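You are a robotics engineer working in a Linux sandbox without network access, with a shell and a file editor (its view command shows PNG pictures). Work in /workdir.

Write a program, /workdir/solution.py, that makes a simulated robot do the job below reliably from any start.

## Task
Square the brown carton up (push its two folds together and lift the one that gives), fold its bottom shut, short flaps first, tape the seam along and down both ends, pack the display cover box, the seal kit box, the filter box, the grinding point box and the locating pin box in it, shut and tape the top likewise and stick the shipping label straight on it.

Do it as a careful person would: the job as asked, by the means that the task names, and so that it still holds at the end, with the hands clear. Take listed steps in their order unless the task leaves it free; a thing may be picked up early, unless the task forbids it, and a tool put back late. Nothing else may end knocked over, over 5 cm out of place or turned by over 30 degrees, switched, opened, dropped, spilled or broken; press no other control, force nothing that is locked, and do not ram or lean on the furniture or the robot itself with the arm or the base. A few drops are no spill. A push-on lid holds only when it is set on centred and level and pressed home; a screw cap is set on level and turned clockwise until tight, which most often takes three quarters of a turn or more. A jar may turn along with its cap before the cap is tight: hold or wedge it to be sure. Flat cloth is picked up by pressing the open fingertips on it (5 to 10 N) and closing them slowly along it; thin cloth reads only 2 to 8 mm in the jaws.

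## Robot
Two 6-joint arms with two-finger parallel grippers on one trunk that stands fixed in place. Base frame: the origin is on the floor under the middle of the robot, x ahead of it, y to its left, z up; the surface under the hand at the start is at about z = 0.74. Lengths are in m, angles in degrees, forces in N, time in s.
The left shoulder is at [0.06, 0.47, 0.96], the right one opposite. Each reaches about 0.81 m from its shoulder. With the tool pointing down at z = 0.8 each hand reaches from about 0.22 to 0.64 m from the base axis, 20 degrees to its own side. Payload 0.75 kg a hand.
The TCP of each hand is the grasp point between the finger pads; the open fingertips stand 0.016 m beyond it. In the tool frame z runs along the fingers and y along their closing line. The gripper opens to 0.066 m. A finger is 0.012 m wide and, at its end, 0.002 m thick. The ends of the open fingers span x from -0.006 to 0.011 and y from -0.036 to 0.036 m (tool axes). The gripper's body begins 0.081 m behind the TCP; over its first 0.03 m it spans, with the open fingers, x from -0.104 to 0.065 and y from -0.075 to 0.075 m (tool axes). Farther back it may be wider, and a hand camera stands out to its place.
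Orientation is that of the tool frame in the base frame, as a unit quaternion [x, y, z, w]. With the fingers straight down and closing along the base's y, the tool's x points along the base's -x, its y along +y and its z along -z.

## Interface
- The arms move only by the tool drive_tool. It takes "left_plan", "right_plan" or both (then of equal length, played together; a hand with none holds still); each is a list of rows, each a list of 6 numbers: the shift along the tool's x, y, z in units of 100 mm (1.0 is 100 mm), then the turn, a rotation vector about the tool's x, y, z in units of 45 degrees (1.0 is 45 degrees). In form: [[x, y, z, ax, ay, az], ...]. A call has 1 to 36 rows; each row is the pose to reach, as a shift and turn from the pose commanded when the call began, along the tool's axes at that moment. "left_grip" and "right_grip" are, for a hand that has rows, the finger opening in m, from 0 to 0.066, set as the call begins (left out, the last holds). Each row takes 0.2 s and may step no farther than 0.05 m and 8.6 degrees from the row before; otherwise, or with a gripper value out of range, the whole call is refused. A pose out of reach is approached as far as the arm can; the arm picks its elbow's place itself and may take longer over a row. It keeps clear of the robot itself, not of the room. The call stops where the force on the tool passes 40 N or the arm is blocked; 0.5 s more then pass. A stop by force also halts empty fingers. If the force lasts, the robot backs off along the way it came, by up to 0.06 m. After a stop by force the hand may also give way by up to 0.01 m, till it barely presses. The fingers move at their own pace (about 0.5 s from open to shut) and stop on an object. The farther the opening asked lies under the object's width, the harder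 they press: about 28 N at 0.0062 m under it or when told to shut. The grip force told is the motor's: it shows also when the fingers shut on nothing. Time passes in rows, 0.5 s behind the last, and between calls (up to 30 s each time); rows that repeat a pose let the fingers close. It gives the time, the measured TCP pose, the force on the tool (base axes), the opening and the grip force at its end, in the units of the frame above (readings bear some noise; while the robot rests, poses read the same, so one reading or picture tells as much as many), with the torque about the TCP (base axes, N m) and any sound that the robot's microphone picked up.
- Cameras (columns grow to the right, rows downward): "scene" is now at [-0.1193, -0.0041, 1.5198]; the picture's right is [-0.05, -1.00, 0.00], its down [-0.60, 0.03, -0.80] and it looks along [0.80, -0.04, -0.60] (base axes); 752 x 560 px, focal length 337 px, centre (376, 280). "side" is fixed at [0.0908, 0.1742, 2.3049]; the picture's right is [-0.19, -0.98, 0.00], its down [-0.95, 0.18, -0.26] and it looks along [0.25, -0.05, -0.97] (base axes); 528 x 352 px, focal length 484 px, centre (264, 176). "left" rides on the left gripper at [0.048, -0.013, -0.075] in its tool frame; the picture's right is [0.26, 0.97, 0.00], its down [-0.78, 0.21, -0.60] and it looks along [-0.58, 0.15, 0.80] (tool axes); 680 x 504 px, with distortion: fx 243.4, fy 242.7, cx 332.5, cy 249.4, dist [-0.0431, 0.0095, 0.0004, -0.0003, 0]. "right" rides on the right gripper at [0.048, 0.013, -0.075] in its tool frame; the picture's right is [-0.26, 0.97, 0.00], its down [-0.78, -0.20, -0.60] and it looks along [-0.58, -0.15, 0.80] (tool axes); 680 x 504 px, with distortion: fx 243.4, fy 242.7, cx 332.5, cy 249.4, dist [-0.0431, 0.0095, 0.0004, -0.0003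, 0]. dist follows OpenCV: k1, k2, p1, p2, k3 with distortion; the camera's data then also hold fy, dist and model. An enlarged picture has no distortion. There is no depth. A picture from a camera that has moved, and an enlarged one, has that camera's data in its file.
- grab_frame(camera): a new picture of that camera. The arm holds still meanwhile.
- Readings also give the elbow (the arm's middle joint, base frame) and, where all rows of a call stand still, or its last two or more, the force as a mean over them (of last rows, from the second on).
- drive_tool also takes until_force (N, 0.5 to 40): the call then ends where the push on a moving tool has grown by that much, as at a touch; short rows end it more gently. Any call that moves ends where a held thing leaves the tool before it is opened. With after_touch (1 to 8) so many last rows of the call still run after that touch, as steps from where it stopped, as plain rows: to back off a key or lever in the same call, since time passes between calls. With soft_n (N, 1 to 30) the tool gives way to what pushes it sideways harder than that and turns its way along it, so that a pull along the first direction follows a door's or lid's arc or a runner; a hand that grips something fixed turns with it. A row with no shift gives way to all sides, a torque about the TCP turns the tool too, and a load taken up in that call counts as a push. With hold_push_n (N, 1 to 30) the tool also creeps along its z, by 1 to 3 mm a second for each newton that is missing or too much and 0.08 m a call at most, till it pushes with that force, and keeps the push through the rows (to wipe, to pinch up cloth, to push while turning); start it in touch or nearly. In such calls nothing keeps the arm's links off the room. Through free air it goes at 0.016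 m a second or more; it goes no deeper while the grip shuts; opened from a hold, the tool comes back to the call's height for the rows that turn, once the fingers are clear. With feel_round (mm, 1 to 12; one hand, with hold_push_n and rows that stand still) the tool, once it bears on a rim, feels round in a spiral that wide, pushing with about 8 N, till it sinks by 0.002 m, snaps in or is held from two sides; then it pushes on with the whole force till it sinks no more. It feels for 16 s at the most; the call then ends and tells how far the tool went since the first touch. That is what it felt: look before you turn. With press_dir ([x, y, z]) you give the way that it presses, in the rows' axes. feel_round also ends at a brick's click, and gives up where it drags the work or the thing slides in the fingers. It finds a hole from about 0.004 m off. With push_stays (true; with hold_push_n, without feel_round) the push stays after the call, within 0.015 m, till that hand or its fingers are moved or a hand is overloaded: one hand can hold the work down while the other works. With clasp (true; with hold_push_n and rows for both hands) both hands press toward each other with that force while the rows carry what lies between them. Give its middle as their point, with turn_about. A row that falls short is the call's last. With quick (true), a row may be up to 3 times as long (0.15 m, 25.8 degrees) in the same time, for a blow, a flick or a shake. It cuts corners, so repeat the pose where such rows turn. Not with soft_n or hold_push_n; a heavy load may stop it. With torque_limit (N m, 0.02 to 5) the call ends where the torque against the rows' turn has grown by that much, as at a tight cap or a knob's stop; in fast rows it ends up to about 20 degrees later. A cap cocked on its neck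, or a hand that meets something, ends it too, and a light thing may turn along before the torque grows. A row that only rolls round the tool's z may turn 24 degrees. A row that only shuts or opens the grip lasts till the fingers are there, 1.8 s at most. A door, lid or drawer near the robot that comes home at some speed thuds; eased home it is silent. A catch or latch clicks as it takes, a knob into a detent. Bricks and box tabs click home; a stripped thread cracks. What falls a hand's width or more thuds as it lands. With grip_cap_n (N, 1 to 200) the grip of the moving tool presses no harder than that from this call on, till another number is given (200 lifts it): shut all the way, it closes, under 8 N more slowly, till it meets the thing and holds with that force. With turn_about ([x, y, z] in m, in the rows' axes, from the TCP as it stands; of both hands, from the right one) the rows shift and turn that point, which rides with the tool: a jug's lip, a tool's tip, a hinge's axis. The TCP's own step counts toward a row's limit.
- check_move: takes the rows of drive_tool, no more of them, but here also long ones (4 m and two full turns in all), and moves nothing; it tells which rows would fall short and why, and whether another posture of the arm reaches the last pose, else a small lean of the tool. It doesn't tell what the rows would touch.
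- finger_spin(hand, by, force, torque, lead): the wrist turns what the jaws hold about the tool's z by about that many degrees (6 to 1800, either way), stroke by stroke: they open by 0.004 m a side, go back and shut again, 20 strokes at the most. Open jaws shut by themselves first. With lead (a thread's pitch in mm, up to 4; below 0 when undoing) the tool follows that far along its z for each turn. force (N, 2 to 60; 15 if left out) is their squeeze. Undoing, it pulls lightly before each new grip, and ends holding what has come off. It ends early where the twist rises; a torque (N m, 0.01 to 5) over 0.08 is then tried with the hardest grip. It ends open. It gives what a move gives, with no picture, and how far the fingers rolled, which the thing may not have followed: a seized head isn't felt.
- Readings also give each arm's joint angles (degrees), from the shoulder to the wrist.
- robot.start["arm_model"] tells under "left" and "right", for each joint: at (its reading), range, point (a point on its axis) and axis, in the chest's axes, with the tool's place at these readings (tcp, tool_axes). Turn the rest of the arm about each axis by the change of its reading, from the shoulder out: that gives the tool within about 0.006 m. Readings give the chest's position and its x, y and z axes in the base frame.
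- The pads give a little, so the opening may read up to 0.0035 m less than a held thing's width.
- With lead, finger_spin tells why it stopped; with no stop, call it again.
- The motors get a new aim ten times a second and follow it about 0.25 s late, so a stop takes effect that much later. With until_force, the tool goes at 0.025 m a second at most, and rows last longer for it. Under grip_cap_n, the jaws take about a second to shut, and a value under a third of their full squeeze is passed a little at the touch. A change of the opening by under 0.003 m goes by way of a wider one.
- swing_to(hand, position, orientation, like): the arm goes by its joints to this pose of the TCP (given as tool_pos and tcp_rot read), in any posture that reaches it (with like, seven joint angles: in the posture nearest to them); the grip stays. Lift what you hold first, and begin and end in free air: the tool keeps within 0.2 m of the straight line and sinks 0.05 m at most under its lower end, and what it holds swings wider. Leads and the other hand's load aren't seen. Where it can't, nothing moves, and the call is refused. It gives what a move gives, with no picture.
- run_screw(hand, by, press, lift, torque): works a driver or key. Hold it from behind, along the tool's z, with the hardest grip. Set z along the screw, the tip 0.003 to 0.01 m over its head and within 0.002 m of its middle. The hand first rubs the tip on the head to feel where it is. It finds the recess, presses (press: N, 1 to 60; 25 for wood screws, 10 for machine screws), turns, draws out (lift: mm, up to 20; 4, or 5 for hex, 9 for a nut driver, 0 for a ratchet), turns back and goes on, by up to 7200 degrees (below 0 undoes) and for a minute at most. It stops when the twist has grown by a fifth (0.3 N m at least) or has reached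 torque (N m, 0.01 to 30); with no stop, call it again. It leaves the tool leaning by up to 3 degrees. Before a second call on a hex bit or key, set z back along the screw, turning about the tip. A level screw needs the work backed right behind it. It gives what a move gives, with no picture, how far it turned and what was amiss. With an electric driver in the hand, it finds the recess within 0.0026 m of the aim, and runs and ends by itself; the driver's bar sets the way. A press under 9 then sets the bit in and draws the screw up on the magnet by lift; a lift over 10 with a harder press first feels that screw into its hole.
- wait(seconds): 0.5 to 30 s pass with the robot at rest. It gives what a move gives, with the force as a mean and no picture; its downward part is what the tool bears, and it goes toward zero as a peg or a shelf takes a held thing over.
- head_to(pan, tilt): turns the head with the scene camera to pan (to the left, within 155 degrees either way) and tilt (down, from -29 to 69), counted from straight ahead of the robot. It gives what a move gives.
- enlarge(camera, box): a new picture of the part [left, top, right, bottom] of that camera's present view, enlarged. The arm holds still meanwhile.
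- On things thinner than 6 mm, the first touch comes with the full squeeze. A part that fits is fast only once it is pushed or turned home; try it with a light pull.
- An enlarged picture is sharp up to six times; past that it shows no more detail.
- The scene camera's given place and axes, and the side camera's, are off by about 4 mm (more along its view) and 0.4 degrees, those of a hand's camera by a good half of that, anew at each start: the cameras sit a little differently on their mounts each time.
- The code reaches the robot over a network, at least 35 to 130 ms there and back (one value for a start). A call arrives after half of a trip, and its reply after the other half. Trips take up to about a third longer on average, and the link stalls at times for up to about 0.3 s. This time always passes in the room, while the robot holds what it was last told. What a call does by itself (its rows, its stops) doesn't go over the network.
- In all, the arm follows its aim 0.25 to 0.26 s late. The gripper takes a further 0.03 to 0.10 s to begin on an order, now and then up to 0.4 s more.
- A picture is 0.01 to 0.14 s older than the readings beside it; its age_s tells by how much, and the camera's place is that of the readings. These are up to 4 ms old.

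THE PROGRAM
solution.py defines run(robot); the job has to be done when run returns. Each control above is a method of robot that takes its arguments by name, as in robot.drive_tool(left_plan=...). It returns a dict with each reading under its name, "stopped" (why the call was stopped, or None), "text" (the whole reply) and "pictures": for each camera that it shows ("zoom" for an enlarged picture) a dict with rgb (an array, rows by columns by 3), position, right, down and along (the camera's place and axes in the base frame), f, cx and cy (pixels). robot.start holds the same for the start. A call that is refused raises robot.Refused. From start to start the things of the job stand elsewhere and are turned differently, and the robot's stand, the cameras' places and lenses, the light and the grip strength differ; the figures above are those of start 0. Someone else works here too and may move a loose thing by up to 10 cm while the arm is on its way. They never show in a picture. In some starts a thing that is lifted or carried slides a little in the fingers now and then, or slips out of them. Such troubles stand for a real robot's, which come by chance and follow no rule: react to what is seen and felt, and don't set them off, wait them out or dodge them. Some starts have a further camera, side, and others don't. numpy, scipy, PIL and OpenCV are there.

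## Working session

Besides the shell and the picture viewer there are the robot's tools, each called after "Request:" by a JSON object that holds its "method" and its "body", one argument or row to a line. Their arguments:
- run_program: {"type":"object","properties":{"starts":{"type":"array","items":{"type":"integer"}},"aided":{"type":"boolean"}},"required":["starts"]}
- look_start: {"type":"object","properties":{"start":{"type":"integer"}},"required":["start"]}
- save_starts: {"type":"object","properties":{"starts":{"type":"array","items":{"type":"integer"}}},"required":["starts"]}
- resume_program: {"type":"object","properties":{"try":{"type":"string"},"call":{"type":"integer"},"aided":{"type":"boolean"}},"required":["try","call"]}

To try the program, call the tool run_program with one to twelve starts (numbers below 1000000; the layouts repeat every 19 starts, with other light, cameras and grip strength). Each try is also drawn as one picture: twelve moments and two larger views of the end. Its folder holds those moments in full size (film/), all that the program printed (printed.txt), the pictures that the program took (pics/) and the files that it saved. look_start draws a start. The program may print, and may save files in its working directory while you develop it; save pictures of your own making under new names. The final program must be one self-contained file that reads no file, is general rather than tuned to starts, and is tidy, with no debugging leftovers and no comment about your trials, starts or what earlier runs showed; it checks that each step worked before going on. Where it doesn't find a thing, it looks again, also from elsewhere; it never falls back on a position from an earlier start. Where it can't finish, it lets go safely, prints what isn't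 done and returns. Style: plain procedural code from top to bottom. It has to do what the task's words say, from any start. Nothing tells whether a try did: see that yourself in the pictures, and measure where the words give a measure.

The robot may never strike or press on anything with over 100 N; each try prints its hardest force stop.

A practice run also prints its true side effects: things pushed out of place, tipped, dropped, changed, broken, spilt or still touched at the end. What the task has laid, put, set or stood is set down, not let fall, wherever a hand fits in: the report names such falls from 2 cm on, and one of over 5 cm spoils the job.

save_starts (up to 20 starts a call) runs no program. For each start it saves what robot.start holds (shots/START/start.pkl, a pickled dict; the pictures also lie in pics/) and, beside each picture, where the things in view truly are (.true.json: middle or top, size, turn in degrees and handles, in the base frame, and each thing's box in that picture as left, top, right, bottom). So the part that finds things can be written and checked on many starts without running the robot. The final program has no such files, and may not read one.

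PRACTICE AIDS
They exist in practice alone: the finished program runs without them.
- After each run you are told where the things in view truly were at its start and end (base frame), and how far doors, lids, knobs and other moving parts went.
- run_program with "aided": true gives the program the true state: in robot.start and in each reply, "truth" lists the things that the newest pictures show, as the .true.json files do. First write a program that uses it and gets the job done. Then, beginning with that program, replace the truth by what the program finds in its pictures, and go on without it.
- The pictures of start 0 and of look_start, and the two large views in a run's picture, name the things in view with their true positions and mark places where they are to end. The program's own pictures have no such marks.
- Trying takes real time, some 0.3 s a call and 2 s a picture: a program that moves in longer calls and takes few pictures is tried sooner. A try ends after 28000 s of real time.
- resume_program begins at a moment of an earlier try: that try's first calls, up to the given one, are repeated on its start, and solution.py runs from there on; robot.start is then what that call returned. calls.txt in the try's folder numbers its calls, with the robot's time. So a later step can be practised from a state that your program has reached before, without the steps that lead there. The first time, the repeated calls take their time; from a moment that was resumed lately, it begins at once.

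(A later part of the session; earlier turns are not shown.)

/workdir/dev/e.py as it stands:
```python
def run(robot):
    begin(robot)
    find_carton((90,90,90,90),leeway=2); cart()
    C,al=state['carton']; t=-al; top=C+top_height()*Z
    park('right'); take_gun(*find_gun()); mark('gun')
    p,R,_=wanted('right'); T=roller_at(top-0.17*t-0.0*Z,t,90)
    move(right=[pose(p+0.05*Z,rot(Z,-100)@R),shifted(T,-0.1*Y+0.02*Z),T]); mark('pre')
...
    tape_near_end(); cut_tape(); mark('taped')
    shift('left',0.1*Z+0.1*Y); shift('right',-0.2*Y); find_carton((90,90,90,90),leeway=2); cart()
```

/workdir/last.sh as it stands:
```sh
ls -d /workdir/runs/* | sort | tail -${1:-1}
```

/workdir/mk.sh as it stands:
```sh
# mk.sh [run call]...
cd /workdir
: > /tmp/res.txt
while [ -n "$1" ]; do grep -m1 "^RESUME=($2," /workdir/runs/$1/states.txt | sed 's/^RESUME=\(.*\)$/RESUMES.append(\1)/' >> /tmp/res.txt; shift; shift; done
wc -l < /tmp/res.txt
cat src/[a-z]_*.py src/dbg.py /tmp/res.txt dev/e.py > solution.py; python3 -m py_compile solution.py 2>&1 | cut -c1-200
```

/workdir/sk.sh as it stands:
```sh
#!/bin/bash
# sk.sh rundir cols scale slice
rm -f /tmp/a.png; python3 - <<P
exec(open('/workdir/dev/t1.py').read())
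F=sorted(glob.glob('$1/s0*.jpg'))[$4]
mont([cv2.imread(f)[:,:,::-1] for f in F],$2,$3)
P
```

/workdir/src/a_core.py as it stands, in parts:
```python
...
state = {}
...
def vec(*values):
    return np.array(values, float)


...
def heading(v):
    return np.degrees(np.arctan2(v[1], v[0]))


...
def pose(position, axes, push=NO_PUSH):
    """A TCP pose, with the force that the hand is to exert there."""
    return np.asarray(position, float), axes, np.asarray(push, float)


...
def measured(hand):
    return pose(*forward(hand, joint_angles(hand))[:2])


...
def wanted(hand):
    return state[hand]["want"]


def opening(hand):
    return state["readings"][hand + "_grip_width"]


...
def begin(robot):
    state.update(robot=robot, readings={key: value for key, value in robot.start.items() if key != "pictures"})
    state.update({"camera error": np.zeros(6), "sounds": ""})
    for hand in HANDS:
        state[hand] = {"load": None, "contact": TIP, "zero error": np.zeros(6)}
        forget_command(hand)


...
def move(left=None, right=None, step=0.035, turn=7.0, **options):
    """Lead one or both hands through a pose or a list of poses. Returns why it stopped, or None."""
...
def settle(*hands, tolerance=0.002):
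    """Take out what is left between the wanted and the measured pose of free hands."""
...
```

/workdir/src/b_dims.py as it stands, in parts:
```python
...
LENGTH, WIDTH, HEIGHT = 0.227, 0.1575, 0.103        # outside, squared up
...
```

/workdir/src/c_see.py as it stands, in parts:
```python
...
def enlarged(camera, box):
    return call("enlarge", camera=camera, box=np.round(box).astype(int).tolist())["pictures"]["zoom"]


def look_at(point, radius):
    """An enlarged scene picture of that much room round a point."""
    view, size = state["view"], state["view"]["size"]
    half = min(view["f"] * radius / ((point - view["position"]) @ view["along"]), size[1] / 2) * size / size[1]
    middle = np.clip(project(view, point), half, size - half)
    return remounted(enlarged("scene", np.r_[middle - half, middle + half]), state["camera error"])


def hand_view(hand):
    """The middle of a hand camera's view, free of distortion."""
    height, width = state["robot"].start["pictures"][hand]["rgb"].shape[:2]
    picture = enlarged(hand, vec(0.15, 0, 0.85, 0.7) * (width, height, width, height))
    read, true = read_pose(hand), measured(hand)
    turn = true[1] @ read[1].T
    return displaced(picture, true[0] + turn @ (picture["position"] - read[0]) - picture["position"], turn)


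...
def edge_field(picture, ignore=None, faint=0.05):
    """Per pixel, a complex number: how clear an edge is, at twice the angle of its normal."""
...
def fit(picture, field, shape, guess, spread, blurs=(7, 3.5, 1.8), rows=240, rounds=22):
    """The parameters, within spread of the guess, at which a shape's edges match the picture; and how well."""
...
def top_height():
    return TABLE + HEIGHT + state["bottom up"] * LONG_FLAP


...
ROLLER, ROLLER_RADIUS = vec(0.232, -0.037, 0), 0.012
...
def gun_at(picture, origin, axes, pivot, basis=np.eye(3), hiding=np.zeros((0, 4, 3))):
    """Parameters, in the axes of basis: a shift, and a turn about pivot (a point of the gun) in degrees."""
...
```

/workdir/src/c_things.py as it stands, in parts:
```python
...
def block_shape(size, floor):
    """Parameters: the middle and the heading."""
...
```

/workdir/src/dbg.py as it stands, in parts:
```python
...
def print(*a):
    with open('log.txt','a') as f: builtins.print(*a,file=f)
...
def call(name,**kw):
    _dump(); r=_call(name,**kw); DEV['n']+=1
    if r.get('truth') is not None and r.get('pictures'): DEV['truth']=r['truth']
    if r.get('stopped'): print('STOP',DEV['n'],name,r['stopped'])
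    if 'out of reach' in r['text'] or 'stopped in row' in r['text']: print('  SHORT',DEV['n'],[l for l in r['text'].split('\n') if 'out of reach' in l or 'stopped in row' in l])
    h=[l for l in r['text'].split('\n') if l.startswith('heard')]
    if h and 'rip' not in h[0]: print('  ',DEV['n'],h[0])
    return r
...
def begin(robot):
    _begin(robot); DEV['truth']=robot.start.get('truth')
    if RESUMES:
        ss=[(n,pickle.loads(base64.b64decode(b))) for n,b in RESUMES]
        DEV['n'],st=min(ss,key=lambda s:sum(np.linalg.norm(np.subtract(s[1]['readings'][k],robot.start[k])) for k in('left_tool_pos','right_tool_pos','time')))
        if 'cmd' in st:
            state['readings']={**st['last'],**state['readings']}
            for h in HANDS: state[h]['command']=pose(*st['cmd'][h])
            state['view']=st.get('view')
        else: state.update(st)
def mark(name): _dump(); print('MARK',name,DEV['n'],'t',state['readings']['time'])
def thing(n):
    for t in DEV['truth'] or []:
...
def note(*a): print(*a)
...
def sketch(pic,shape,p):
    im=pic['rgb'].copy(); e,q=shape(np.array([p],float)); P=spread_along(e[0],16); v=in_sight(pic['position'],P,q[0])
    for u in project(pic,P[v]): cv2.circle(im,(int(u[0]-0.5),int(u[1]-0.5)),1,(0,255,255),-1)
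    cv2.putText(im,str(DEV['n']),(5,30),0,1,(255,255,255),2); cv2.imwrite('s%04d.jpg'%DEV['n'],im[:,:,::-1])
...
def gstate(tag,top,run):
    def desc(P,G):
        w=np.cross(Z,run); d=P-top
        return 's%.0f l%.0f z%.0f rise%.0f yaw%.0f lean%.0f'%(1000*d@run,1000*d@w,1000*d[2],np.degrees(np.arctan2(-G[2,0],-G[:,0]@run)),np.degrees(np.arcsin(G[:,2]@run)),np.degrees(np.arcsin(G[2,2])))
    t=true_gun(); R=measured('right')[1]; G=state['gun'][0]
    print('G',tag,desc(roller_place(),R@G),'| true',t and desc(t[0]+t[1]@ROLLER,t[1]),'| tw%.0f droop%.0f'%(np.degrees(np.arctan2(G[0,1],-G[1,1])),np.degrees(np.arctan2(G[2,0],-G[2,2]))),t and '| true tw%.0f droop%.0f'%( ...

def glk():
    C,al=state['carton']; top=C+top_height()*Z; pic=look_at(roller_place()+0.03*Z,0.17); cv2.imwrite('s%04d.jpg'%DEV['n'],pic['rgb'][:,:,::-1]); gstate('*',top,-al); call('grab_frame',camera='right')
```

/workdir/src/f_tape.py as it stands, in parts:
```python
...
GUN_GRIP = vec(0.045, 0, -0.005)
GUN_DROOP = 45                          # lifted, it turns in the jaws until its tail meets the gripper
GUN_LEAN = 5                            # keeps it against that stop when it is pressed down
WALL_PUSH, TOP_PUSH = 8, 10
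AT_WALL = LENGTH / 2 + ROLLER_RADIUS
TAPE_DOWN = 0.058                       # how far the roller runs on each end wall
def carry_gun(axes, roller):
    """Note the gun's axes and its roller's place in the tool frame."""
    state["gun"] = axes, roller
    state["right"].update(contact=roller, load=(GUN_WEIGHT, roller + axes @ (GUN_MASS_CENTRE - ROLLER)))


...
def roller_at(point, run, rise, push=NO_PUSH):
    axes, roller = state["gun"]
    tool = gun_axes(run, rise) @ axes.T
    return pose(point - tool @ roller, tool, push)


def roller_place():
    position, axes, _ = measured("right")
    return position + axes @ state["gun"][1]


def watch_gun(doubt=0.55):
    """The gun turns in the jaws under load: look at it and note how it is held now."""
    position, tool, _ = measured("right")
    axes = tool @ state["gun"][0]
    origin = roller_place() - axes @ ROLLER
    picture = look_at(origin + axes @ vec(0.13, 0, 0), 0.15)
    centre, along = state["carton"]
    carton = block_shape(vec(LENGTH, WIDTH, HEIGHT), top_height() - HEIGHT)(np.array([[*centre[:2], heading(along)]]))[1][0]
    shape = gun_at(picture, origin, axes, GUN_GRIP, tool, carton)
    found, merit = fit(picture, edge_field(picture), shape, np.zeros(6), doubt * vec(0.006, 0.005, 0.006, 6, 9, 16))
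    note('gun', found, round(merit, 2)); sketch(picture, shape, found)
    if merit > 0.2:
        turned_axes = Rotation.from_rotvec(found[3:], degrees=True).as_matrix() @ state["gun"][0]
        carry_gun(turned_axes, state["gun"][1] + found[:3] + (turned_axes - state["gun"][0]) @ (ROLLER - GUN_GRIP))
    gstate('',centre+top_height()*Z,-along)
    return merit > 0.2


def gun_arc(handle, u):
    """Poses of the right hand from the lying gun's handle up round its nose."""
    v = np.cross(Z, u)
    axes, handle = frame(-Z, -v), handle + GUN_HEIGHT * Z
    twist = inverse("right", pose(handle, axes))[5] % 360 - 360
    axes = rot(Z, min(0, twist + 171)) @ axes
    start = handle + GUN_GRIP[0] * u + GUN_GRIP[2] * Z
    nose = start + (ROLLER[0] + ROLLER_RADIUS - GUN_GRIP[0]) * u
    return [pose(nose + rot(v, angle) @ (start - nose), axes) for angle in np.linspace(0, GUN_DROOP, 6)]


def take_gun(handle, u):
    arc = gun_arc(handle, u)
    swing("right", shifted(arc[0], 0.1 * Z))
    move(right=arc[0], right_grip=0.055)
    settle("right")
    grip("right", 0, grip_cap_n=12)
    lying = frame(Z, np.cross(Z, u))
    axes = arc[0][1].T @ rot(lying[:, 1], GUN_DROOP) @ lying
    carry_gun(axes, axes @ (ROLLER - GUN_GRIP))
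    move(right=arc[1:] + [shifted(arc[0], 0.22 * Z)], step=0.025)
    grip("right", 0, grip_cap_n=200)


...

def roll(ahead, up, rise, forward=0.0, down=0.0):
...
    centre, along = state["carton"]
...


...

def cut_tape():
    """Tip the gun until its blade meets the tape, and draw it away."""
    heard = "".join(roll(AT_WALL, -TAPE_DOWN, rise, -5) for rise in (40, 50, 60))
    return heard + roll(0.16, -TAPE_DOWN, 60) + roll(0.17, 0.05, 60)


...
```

```bash
cd /workdir; python3 - <<'E'
s=open('src/c_see.py').read()
s=s.replace('''def hand_view(hand):
    """The middle of a hand camera's view, free of distortion."""''','''def hand_view(hand, part):
    """A part of a hand camera's view, given in shares of its size, free of distortion."""''')
s=s.replace("enlarged(hand, vec(0.15, 0, 0.85, 0.7) * (width","enlarged(hand, vec(*part) * (width")
open('src/c_see.py','w').write(s)
s=open('src/f_tape.py').read()
s=s.replace("GUN_LEAN = 5  ","GUN_LEAN = 2  ")
s=s.replace("GUN_DROOP = 45 ","GUN_SLIP = vec(0.01, 0, -0.002)         # in the tool frame, as it droops\nGUN_DROOP = 45 ")
a=s.index("def watch_gun("); b=s.index("def gun_arc(")
s=s[:a]+'''def fit_gun(picture, held, spread, least, hiding=np.zeros((0, 4, 3)), **options):
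    """The gun's axes and roller in the tool frame as a picture shows them, beginning from held."""
    (position, tool, _), (axes, roller) = measured("right"), held
    shape = gun_at(picture, position + tool @ (roller - axes @ ROLLER), tool @ axes, GUN_GRIP, tool, hiding)
    found, merit = fit(picture, edge_field(picture), shape, np.zeros(6), spread, **options)
    note('gun', found, round(merit, 2)); sketch(picture, shape, found)
    if merit < least:
        return held
    turned_axes = Rotation.from_rotvec(found[3:], degrees=True).as_matrix() @ axes
    return turned_axes, roller + found[:3] + (turned_axes - axes) @ (ROLLER - GUN_GRIP)


def follow_gun():
    """The gun turns in the jaws under load: follow that by its roll in the hand's camera."""
    before = state["roll"]
    state["roll"] = axes, roller = fit_gun(hand_view("right", (0, 0, 0.58, 0.43)), before, (0.006, 0.0005, 0.006, 0.5, 10, 12), 0.2,
                                           blurs=(20, 9, 4), rows=160, rounds=18)
    turn = axes @ before[0].T
    carry_gun(turn @ state["gun"][0], roller + turn @ (state["gun"][1] - before[1]))
    centre,along=state['carton']; gstate('h',centre+top_height()*Z,-along)


def sight_gun():
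    """Take the arm's and the hand camera's errors out of the gun's place, with the scene camera."""
    follow_gun()
    centre, along = state["carton"]
    carton = block_shape(vec(LENGTH, WIDTH, HEIGHT), top_height() - HEIGHT)(np.array([[*centre[:2], heading(along)]]))[1][0]
    picture = look_at(roller_place() + 0.1 * Z, 0.15)
    carry_gun(*fit_gun(picture, state["gun"], (0.004, 0.004, 0.004, 3, 3, 7), 0.22, carton))
    gstate('s',centre+top_height()*Z,-along)


'''+s[b:]
s=s.replace("    carry_gun(axes, axes @ (ROLLER - GUN_GRIP))\n","    carry_gun(axes, axes @ (ROLLER - GUN_GRIP) + GUN_SLIP)\n    state[\"roll\"] = state[\"gun\"]\n")
a=s.index("def roll("); b=s.index("def cut_tape(")
s=s[:a]+'''def roll(ahead, up, rise, forward=0.0, down=0.0, follow=True):
    """Lead the roller to a place told from the seam's middle; the left hand pushes back. Returns what was heard."""
    centre, along = state["carton"]
    hold = wanted("left")
    state["sounds"] = ""
    move(left=pose(*hold[:2], hold[2][2] * Z + 0.7 * forward * along), step=0.009,
         right=roller_at(centre - ahead * along + (top_height() + up) * Z, -along, rise, -forward * along - down * Z))
    d=roller_place()-centre-top_height()*Z; note('  at %.0f %.0f -> %.0f %.0f'%(ahead*1000,up*1000,-d@along*1000,d[2]*1000), state["sounds"])
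    if follow:
        follow_gun()
    return state["sounds"]


def tape_far_end():
    """Up the far wall, over its edge and onto the flaps."""
    roll(-0.16, 0.03, 90, follow=False)
    sight_gun()
    roll(-0.145, -TAPE_DOWN, 90)
    settle("right")
    heard = "".join(roll(-AT_WALL, up, 90, WALL_PUSH) for up in (-TAPE_DOWN, -TAPE_DOWN, -0.03, -0.005))
    for ahead, up, forward in ((-AT_WALL, -0.002, 3), (-AT_WALL, 0.013, 2), (-0.096, 0.016, 1)):
        heard += roll(ahead, up, 88, forward, follow=False)
    sight_gun()
    return heard + "".join(roll(ahead, ROLLER_RADIUS, rise, 1.5, TOP_PUSH) for ahead, rise in ((-0.094, 84), (-0.07, 75), (-0.045, 75)))


def tape_near_end():
    """Along the rest of the seam and down the near wall."""
    heard = "".join(roll(ahead, ROLLER_RADIUS, 75, 1.5, TOP_PUSH, follow=ahead > 0.04) for ahead in (-0.015, 0.015, 0.045, 0.075, 0.093))
    heard += "".join(roll(0.093, ROLLER_RADIUS, rise, 0, 8) for rise in (50, 30))
    for ahead, up, down in ((0.106, 0.012, 7), (0.116, 0.014, 1), (0.13, 0.01, 0)):
        heard += roll(ahead, up, 30, 0, down)
    for up, push in ((-0.008, 0), (-0.008, 4), (-0.008, WALL_PUSH), (-0.008, WALL_PUSH), (-0.033, WALL_PUSH), (-TAPE_DOWN, WALL_PUSH)):
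        heard += roll(AT_WALL, up, 30, -push)
    glk()
    return heard


'''+s[b:]
s=s.replace("for rise in (40, 50, 60))","for rise in (38, 45, 52, 60))").replace("roll(AT_WALL, -TAPE_DOWN, rise, -5)","roll(AT_WALL, -TAPE_DOWN, rise, -5, follow=False)").replace("roll(0.16, -TAPE_DOWN, 60) + roll(0.17, 0.05, 60)","roll(0.16, -TAPE_DOWN, 60, follow=False) + roll(0.17, 0.05, 60)")
open('src/f_tape.py','w').write(s)
s=open('src/dbg.py').read()
s=s.replace("; call('grab_frame',camera='right')","")
s=s.replace("""'| tw%.0f droop%.0f'%(np.degrees(np.arctan2(G[0,1],-G[1,1])),np.degrees(np.arctan2(G[2,0],-G[2,2]))),t and '| true tw%.0f droop%.0f'%(np.degrees(np.arctan2((R.T@t[1])[0,1],-(R.T@t[1])[1,1])),np.degrees(np.arctan2((R.T@t[1])[2,0],-(R.T@t[1])[2,2]))),'w%.1f'%(1000*opening('right'))""","""'| tw%.0f dr%.0f'%(np.degrees(np.arctan2(G[0,1],-G[1,1])),np.degrees(np.arctan2(G[2,0],-G[2,2])))""")
s=s.replace("'s%.0f l%.0f z%.0f rise%.0f yaw%.0f lean%.0f'","'%.0f %.0f %.0f r%.0f y%.0f n%.0f'").replace("'| true',t and","'|',t and")
open('src/dbg.py','w').write(s)
E
./mk.sh 059_start1 130
```

```text
1
```

Request:
{"method": "resume_program", "body": {
  "try": "059_start1",
  "call": 130,
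  "aided": true
}}

```text
start 1: the program crashed; ended at 208 s after 11 calls; force stops 0; side effects: pk carton back bottom is still touched; pk carton front bottom is still touched; pk gun is still touched; picture: runs/068_start1/film.png
truly, at the start (base frame, m): display cover box middle [0.549, 0.441, 0.752], turned 48.0 degrees; brown carton inside top [0.444, 0.165, 0.818], turned -87.0 degrees; seal kit box middle [0.703, 0.211, 0.752], turned 19.0 degrees; filter box middle [0.455, 0.586, 0.758], turned 146.0 degrees; grinding point box middle [0.44, 0.333, 0.751], turned 132.0 degrees; locating pin box middle [0.478, -0.398, 0.754], turned -130.0 degrees; shipping label middle [0.673, 0.417, 0.815], turned -80.0 degrees; brown carton back bottom flap middle [0.408, 0.013, 0.751], turned to 0.0 degrees (shut 90.0, open 0.0); brown carton front bottom flap middle [0.4, 0.163, 0.742], turned to 0.0 degrees (shut 90.0, open 0.0); brown carton back wall middle [0.497, 0.018, 0.751], turned to 178.0 degrees (shut 90.0, open 0.0); brown carton left bottom flap middle [0.402, 0.198, 0.748], turned to 0.0 degrees (shut 90.0, open 0.0); brown carton left wall middle [0.487, 0.202, 0.748], turned to 2.0 degrees (shut 90.0, open 0.0); brown carton back top flap middle [0.585, 0.022, 0.751], turned to 0.0 degrees (shut 90.0, open 0.0); brown carton front top flap middle [0.577, 0.172, 0.742], turned to 0.0 degrees (shut 90.0, open 0.0); brown carton left top flap middle [0.572, 0.207, 0.748], turned to 0.0 degrees (shut 90.0, open 0.0); label feeder middle [0.699, 0.421, 0.777], turned -80.0 degrees
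truly, at the end (base frame, m): brown carton middle [0.38, -0.105, 0.866], turned -21.0 degrees; display cover box middle [0.549, 0.441, 0.752], turned 48.0 degrees; brown carton inside top [0.407, -0.033, 0.911], turned -21.0 degrees; seal kit box middle [0.703, 0.211, 0.752], turned 19.0 degrees; filter box middle [0.455, 0.586, 0.758], turned 146.0 degrees; grinding point box middle [0.44, 0.333, 0.751], turned 132.0 degrees; locating pin box middle [0.478, -0.398, 0.754], turned -130.0 degrees; shipping label middle [0.673, 0.417, 0.815], turned -80.0 degrees; brown carton left bottom flap middle [0.336, -0.004, 0.913], turned to 90.4 degrees (shut 90.0, open 0.0); brown carton back bottom flap middle [0.415, 0.005, 0.917], turned to 90.3 degrees (shut 90.0, open 0.0); red tape gun middle [0.588, -0.122, 1.084], turned 78.0 degrees; brown carton left wall middle [0.3, 0.008, 0.866], turned to 92.4 degrees (shut 90.0, open 0.0); brown carton front bottom flap middle [0.393, -0.069, 0.917], turned to 90.3 degrees (shut 90.0, open 0.0); brown carton back wall middle [0.428, 0.041, 0.867], turned to 87.6 degrees (shut 90.0, open 0.0); brown carton right bottom flap middle [0.472, -0.059, 0.914], turned to 90.0 degrees (shut 90.0, open 0.0); brown carton left top flap middle [0.3, 0.008, 0.781], turned to -0.0 degrees (shut 90.0, open 0.0)
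truly, parts that move: brown carton back bottom flap turns from 90 (shut) to 0 (open) degrees: 0 at the start, 0 to 90.3 on the way, 90.3 at the end; brown carton front bottom flap turns from 90 (shut) to 0 (open) degrees: 0 at the start, 0 to 90.3 on the way, 90.3 at the end; brown carton back wall turns from 90 (shut) to 0 (open) degrees: 178 at the start, 87.6 to 178 on the way, 87.6 at the end; brown carton left bottom flap turns from 90 (shut) to 0 (open) degrees: 0 at the start, 0 to 90.4 on the way, 90.4 at the end; brown carton left wall turns from 90 (shut) to 0 (open) degrees: 2 at the start, 2 to 92.4 on the way, 92.4 at the end; brown carton back top flap turns from 90 (shut) to 0 (open) degrees: 0 at the start, -1.1 to 0 on the way, -1.1 at the end; brown carton front top flap turns from 90 (shut) to 0 (open) degrees: 0 at the start, 0 to 0 on the way, 0 at the end; brown carton left top flap turns from 90 (shut) to 0 (open) degrees: 0 at the start, 0 to 0 on the way, -0 at the end
Traceback (most recent call last):
  File "solution.py", line 1559, in run
    tape_far_end(); hold_beside_seam(); find_carton((90,90,90,90),leeway=2); cart(); mark('aside')
    ~~~~~~~~~~~~^^
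  File "solution.py", line 1313, in tape_far_end
    sight_gun()
    ~~~~~~~~~^^
  File "solution.py", line 1255, in sight_gun
    follow_gun()
    ~~~~~~~~~~^^
  File "solution.py", line 1246, in follow_gun
    state["roll"] = axes, roller = fit_gun(hand_view("right", (0, 0, 0.58, 0.43)), before, (0.006, 0.0005, 0.006, 0.5, 10, 12), 0.2,
                                           ~~~~~~~~~^^^^^^^^^^^^^^^^^^^^^^^^^^^^^
  File "solution.py", line 389, in hand_view
    height, width = state["robot"].start["pictures"][hand]["rgb"].shape[:2]
                    ~~~~~~~~~~~~~~~~~~~~~~~~~~~~~~~~^^^^^^
KeyError: 'right'
```

```bash
cd /workdir; cat > tl.sh <<'E'
#!/bin/bash
# compact tape log
awk '/^gun/{m=$NF; next} /^  at/{if(l)print l; l=$0; next} /^G/{sub(/^G/,""); l=l " " m $0; next} {if(l)print l; l=""; print}' $1/log.txt | cut -c1-${2:-170}
E
chmod +x tl.sh; ./tl.sh $(./last.sh); ./sk.sh $(./last.sh) 4 0.55 "-4:"
```

```text
match [  0.405   -0.0292 -20.6205   2.9805  89.9763  89.9837  90.9022  89.8395] 0.284
 C=([0.381, -0.104, 0.866], -21.0, 90) Fbf=90.3 bbf=90.1 btf=-1.0 bw=87.6 lbf=90.4 ltf=-0.0 lw=92.4 rbf=90.0
match [-0.0038  0.0008  0.      0.      0.      1.9578] 0.478
MARK gun 139 t 200.5
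MARK pre 140 t 206.1
```

View /tmp/a.png

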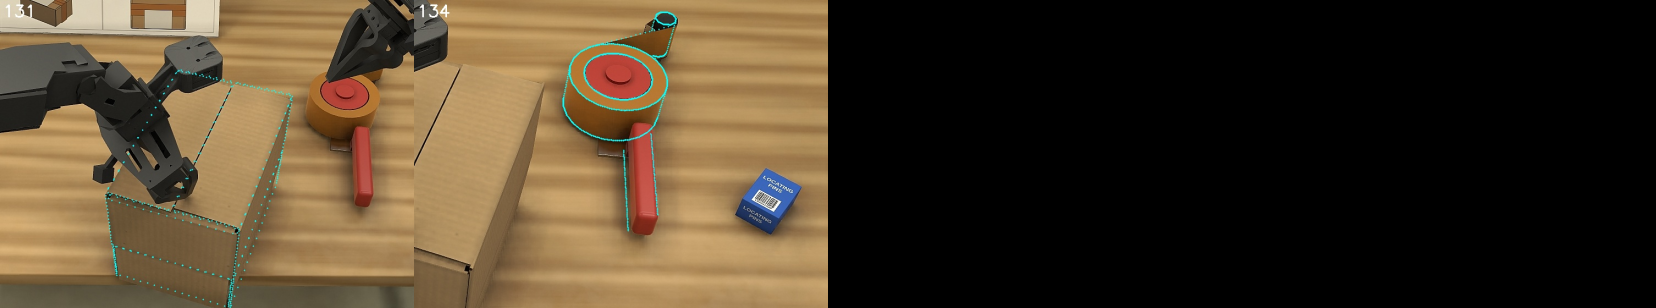

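```bash
cd /workdir; python3 - <<'E'
s=open('src/c_see.py').read()
s=s.replace('''    height, width = state["robot"].start["pictures"][hand]["rgb"].shape[:2]
    picture = enlarged(hand, vec(*part) * (width, height, width, height))''','''    picture = enlarged(hand, vec(*part) * np.tile(state["picture size"][hand], 2))''')
open('src/c_see.py','w').write(s)
s=open('src/a_core.py').read()
s=s.replace('''"sounds": ""})''','''"sounds": ""})
    state["picture size"] = {name: picture["rgb"].shape[1::-1] for name, picture in robot.start["pictures"].items()}''')
open('src/a_core.py','w').write(s)
s=open('src/dbg.py').read()
s=s.replace("        else: state.update(st)\n","        else: state.update(st)\n        state['picture size']={'left':(680,504),'right':(680,504),'scene':(752,560)}\n")
open('src/dbg.py','w').write(s)
E
for i in 0 3 7 12 18; do python3 -c "
from PIL import Image; import glob
print([Image.open(f).size for f in sorted(glob.glob('shots/$i/pics/000_*.png'))])"; done; ./mk.sh 059_start1 130
```

```text
[(680, 504), (680, 504), (752, 560), (528, 352)]
[(680, 504), (680, 504), (752, 560), (528, 352)]
[(680, 504), (680, 504), (752, 560), (528, 352)]
[(680, 504), (680, 504), (752, 560), (528, 352)]
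[(680, 504), (680, 504), (752, 560), (528, 352)]
1
```

Request:
{"method": "resume_program", "body": {
  "try": "059_start1",
  "call": 130,
  "aided": true
}}

```text
start 1: the program ran to its end; ended at 281 s after 78 calls; force stops 0; side effects: pk gun is still touched; picture: runs/069_start1/film.png
truly, at the start (base frame, m): display cover box middle [0.549, 0.441, 0.752], turned 48.0 degrees; brown carton inside top [0.444, 0.165, 0.818], turned -87.0 degrees; seal kit box middle [0.703, 0.211, 0.752], turned 19.0 degrees; filter box middle [0.455, 0.586, 0.758], turned 146.0 degrees; grinding point box middle [0.44, 0.333, 0.751], turned 132.0 degrees; locating pin box middle [0.478, -0.398, 0.754], turned -130.0 degrees; shipping label middle [0.673, 0.417, 0.815], turned -80.0 degrees; brown carton back bottom flap middle [0.408, 0.013, 0.751], turned to 0.0 degrees (shut 90.0, open 0.0); brown carton front bottom flap middle [0.4, 0.163, 0.742], turned to 0.0 degrees (shut 90.0, open 0.0); brown carton back wall middle [0.497, 0.018, 0.751], turned to 178.0 degrees (shut 90.0, open 0.0); brown carton left bottom flap middle [0.402, 0.198, 0.748], turned to 0.0 degrees (shut 90.0, open 0.0); brown carton left wall middle [0.487, 0.202, 0.748], turned to 2.0 degrees (shut 90.0, open 0.0); brown carton back top flap middle [0.585, 0.022, 0.751], turned to 0.0 degrees (shut 90.0, open 0.0); brown carton front top flap middle [0.577, 0.172, 0.742], turned to 0.0 degrees (shut 90.0, open 0.0); brown carton left top flap middle [0.572, 0.207, 0.748], turned to 0.0 degrees (shut 90.0, open 0.0); label feeder middle [0.699, 0.421, 0.777], turned -80.0 degrees
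truly, at the end (base frame, m): brown carton middle [0.381, -0.101, 0.866], turned -21.0 degrees; display cover box middle [0.549, 0.441, 0.752], turned 48.0 degrees; brown carton inside top [0.409, -0.029, 0.911], turned -21.0 degrees; seal kit box middle [0.703, 0.211, 0.752], turned 19.0 degrees; filter box middle [0.455, 0.586, 0.758], turned 146.0 degrees; grinding point box middle [0.44, 0.333, 0.751], turned 132.0 degrees; locating pin box middle [0.478, -0.398, 0.754], turned -130.0 degrees; shipping label middle [0.673, 0.417, 0.815], turned -80.0 degrees; red tape gun middle [0.225, -0.167, 1.123], turned -10.0 degrees; brown carton back bottom flap middle [0.417, 0.009, 0.917], turned to 90.3 degrees (shut 90.0, open 0.0); brown carton back wall middle [0.43, 0.045, 0.866], turned to 87.6 degrees (shut 90.0, open 0.0); brown carton left bottom flap middle [0.338, 0.0, 0.913], turned to 90.3 degrees (shut 90.0, open 0.0); brown carton right bottom flap middle [0.474, -0.056, 0.913], turned to 90.1 degrees (shut 90.0, open 0.0); brown carton front bottom flap middle [0.395, -0.065, 0.917], turned to 90.2 degrees (shut 90.0, open 0.0); brown carton left wall middle [0.301, 0.012, 0.866], turned to 92.4 degrees (shut 90.0, open 0.0); brown carton right wall middle [0.51, -0.068, 0.866], turned to 92.4 degrees (shut 90.0, open 0.0)
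truly, parts that move: brown carton back bottom flap turns from 90 (shut) to 0 (open) degrees: 0 at the start, 0 to 90.3 on the way, 90.3 at the end; brown carton front bottom flap turns from 90 (shut) to 0 (open) degrees: 0 at the start, 0 to 90.3 on the way, 90.2 at the end; brown carton back wall turns from 90 (shut) to 0 (open) degrees: 178 at the start, 87.6 to 178 on the way, 87.6 at the end; brown carton left bottom flap turns from 90 (shut) to 0 (open) degrees: 0 at the start, 0 to 90.4 on the way, 90.3 at the end; brown carton left wall turns from 90 (shut) to 0 (open) degrees: 2 at the start, 2 to 92.4 on the way, 92.4 at the end; brown carton back top flap turns from 90 (shut) to 0 (open) degrees: 0 at the start, -1.1 to 1.8 on the way, 1.8 at the end; brown carton front top flap turns from 90 (shut) to 0 (open) degrees: 0 at the start, 0 to 0 on the way, 0 at the end; brown carton left top flap turns from 90 (shut) to 0 (open) degrees: 0 at the start, 0 to 0 on the way, -0 at the end
```

```bash
cd /workdir; ./tl.sh $(./last.sh); ./sk.sh $(./last.sh) 4 0.55 "-4:"
```

```text
match [  0.405   -0.0292 -20.6244   3.0035  90.015   90.0214  90.9334  89.8546] 0.284
 C=([0.381, -0.104, 0.866], -21.0, 90) Fbf=90.3 bbf=90.1 btf=-1.0 bw=87.6 lbf=90.4 ltf=-0.0 lw=92.4 rbf=90.0
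match [-0.0037  0.0008  0.      0.      0.      1.9452] 0.478
MARK gun 139 t 201.0
MARK pre 140 t 206.6
  at -160 30 -> -147 27  0.27 h -153 17 29 r88 y-1 n-3 | -149 10 36 r90 y3 n-5 | tw-2 dr46 0.47 s -149 10 31 r89 y1 n-5 | -148 9 34 r90 y4 n-5 | tw0 dr48
  at -145 -58 -> -145 -55  0.28 h -145 -3 -57 r90 y0 n-2 | -141 3 -53 r92 y-0 n-2 | tw0 dr48
  at -126 -58 -> -108 -61  0.27 h -118 -2 -61 r89 y-3 n-2 | -123 0 -62 r87 y-2 n-1 | tw-3 dr47
  at -126 -58 -> -112 -60  0.27 h -118 -3 -60 r89 y-2 n-1 | -122 1 -61 r88 y-2 n-0 | tw-6 dr46
  at -126 -30 -> -116 -34 rip 0.27 h -121 -2 -36 r89 y-2 n-1 | -121 3 -35 r90 y-0 n-0 | tw-7 dr45
  at -126 -5 -> -120 -9 rip 0.28 h -123 1 -10 r89 y-1 n-1 | -123 9 -9 r90 y-3 n0 | tw-9 dr45
  at -126 -2 -> -127 -4 
  at -126 13 -> -120 12 
  at -96 16 -> -91 14 rip 0.3 h -89 -5 11 r89 y0 n-2 | -82 6 17 r92 y-2 n-1 | tw-8 dr45 0.41 s -86 2 11 r90 y-1 n-1 | -83 6 16 r92 y-2 n-1 | tw-9 dr44
  at -94 12 -> -88 8 rip 0.3 h -87 4 8 r85 y-0 n-0 | -81 3 15 r87 y4 n-1 | tw-8 dr43
  at -70 12 -> -64 8 rip 0.31 h -62 5 8 r76 y-0 n-0 | -54 6 13 r80 y0 n-1 | tw-8 dr41
  at -45 12 -> -40 8 rip 0.31 h -40 3 8 r75 y-1 n-1 | -34 5 13 r78 y-1 n-1 | tw-8 dr41
match [  0.4055  -0.0275 -20.7775   3.073   89.9371  89.9763  90.8154  89.6603] 0.295
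 C=([0.38, -0.103, 0.866], -21.0, 90) Fbf=90.3 bbf=90.3 btf=0.4 bw=87.6 lbf=90.3 rbf=90.0 rw=92.4
MARK aside 167 t 236.3
  at -15 12 -> -8 8 rip
  at 15 12 -> 21 8 rip
  at 45 12 -> 51 8 rip 0.32 h 52 3 8 r76 y-0 n-1 | 59 7 13 r79 y-2 n-1 | tw-8 dr41
  at 75 12 -> 82 8 rip 0.32 h 82 3 8 r76 y-0 n-1 | 91 4 14 r79 y0 n-2 | tw-8 dr41
  at 93 12 -> 104 7 rip 0.32 h 104 2 7 r76 y-0 n-2 | 113 6 13 r79 y-2 n-1 | tw-8 dr41
  at 93 12 -> 104 10  0.31 h 105 0 10 r51 y-1 n-2 | 113 2 11 r55 y-1 n-2 | tw-7 dr41
  at 93 12 -> 106 10  0.33 h 107 -1 11 r31 y-2 n-1 | 113 -0 9 r33 y-1 n-2 | tw-7 dr40
  at 106 12 -> 108 10  0.34 h 108 -0 11 r30 y-2 n-1 | 113 -1 10 r33 y-1 n-2 | tw-8 dr40
  at 116 14 -> 117 12  0.3 h 126 2 2 r34 y1 n-3 | 131 2 1 r36 y1 n-3 | tw-2 dr39
  at 130 10 -> 130 9  0.29 h 130 1 9 r30 y-2 n-1 | 135 1 8 r33 y-1 n-2 | tw-2 dr39
  at 126 -8 -> 127 -7  0.29 h 126 -2 -7 r30 y-2 n-1 | 132 -1 -9 r33 y-1 n-2 | tw-2 dr39
  at 126 -8 -> 119 -7  0.29 h 123 7 -12 r31 y1 n-1 | 130 8 -14 r34 y2 n-1 | tw0 dr37
  at 126 -8 -> 109 -5  0.26 h 126 18 -19 r35 y7 n-1 | 132 19 -21 r37 y7 n-1 | tw8 dr32
  at 126 -8 -> 118 -7  0.25 h 129 20 -16 r33 y6 n-0 | 130 18 -14 r33 y6 n-2 | tw13 dr26
  at 126 -33 -> 126 -30 rip 0.25 h 128 -0 -31 r30 y-2 n-1 | 130 -0 -30 r31 y-1 n-3 | tw13 dr26
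  at 126 -58 -> 126 -55 rip 0.28 h 126 -0 -56 r30 y-2 n-1 | 129 0 -56 r31 y-1 n-2 | tw14 dr26 0.28 * 126 -0 -56 r30 y-2 n-1 | 129 0 -56 r31 y-1 n-2 | tw14 dr26
  at 126 -58 -> 126 -56 
  at 126 -58 -> 126 -56 
   201 heard: snap
  at 126 -58 -> 127 -54 snap
  at 126 -58 -> 131 -53 
  at 160 -58 -> 159 -56 
  at 170 50 -> 170 51  0.29 h 155 -7 56 r56 y-5 n-3 | 162 -5 58 r58 y-4 n-3 | tw9 dr28
MARK taped 205 t 276.5
match [  0.4065  -0.0264 -20.6771   3.0234  90.0309  90.0216  90.1873  89.8161] 0.267
 C=([0.381, -0.101, 0.866], -21.0, 90) Fbf=90.2 bbf=90.3 bw=87.6 lbf=90.3 lw=92.4 rbf=90.1 rw=92.4
```

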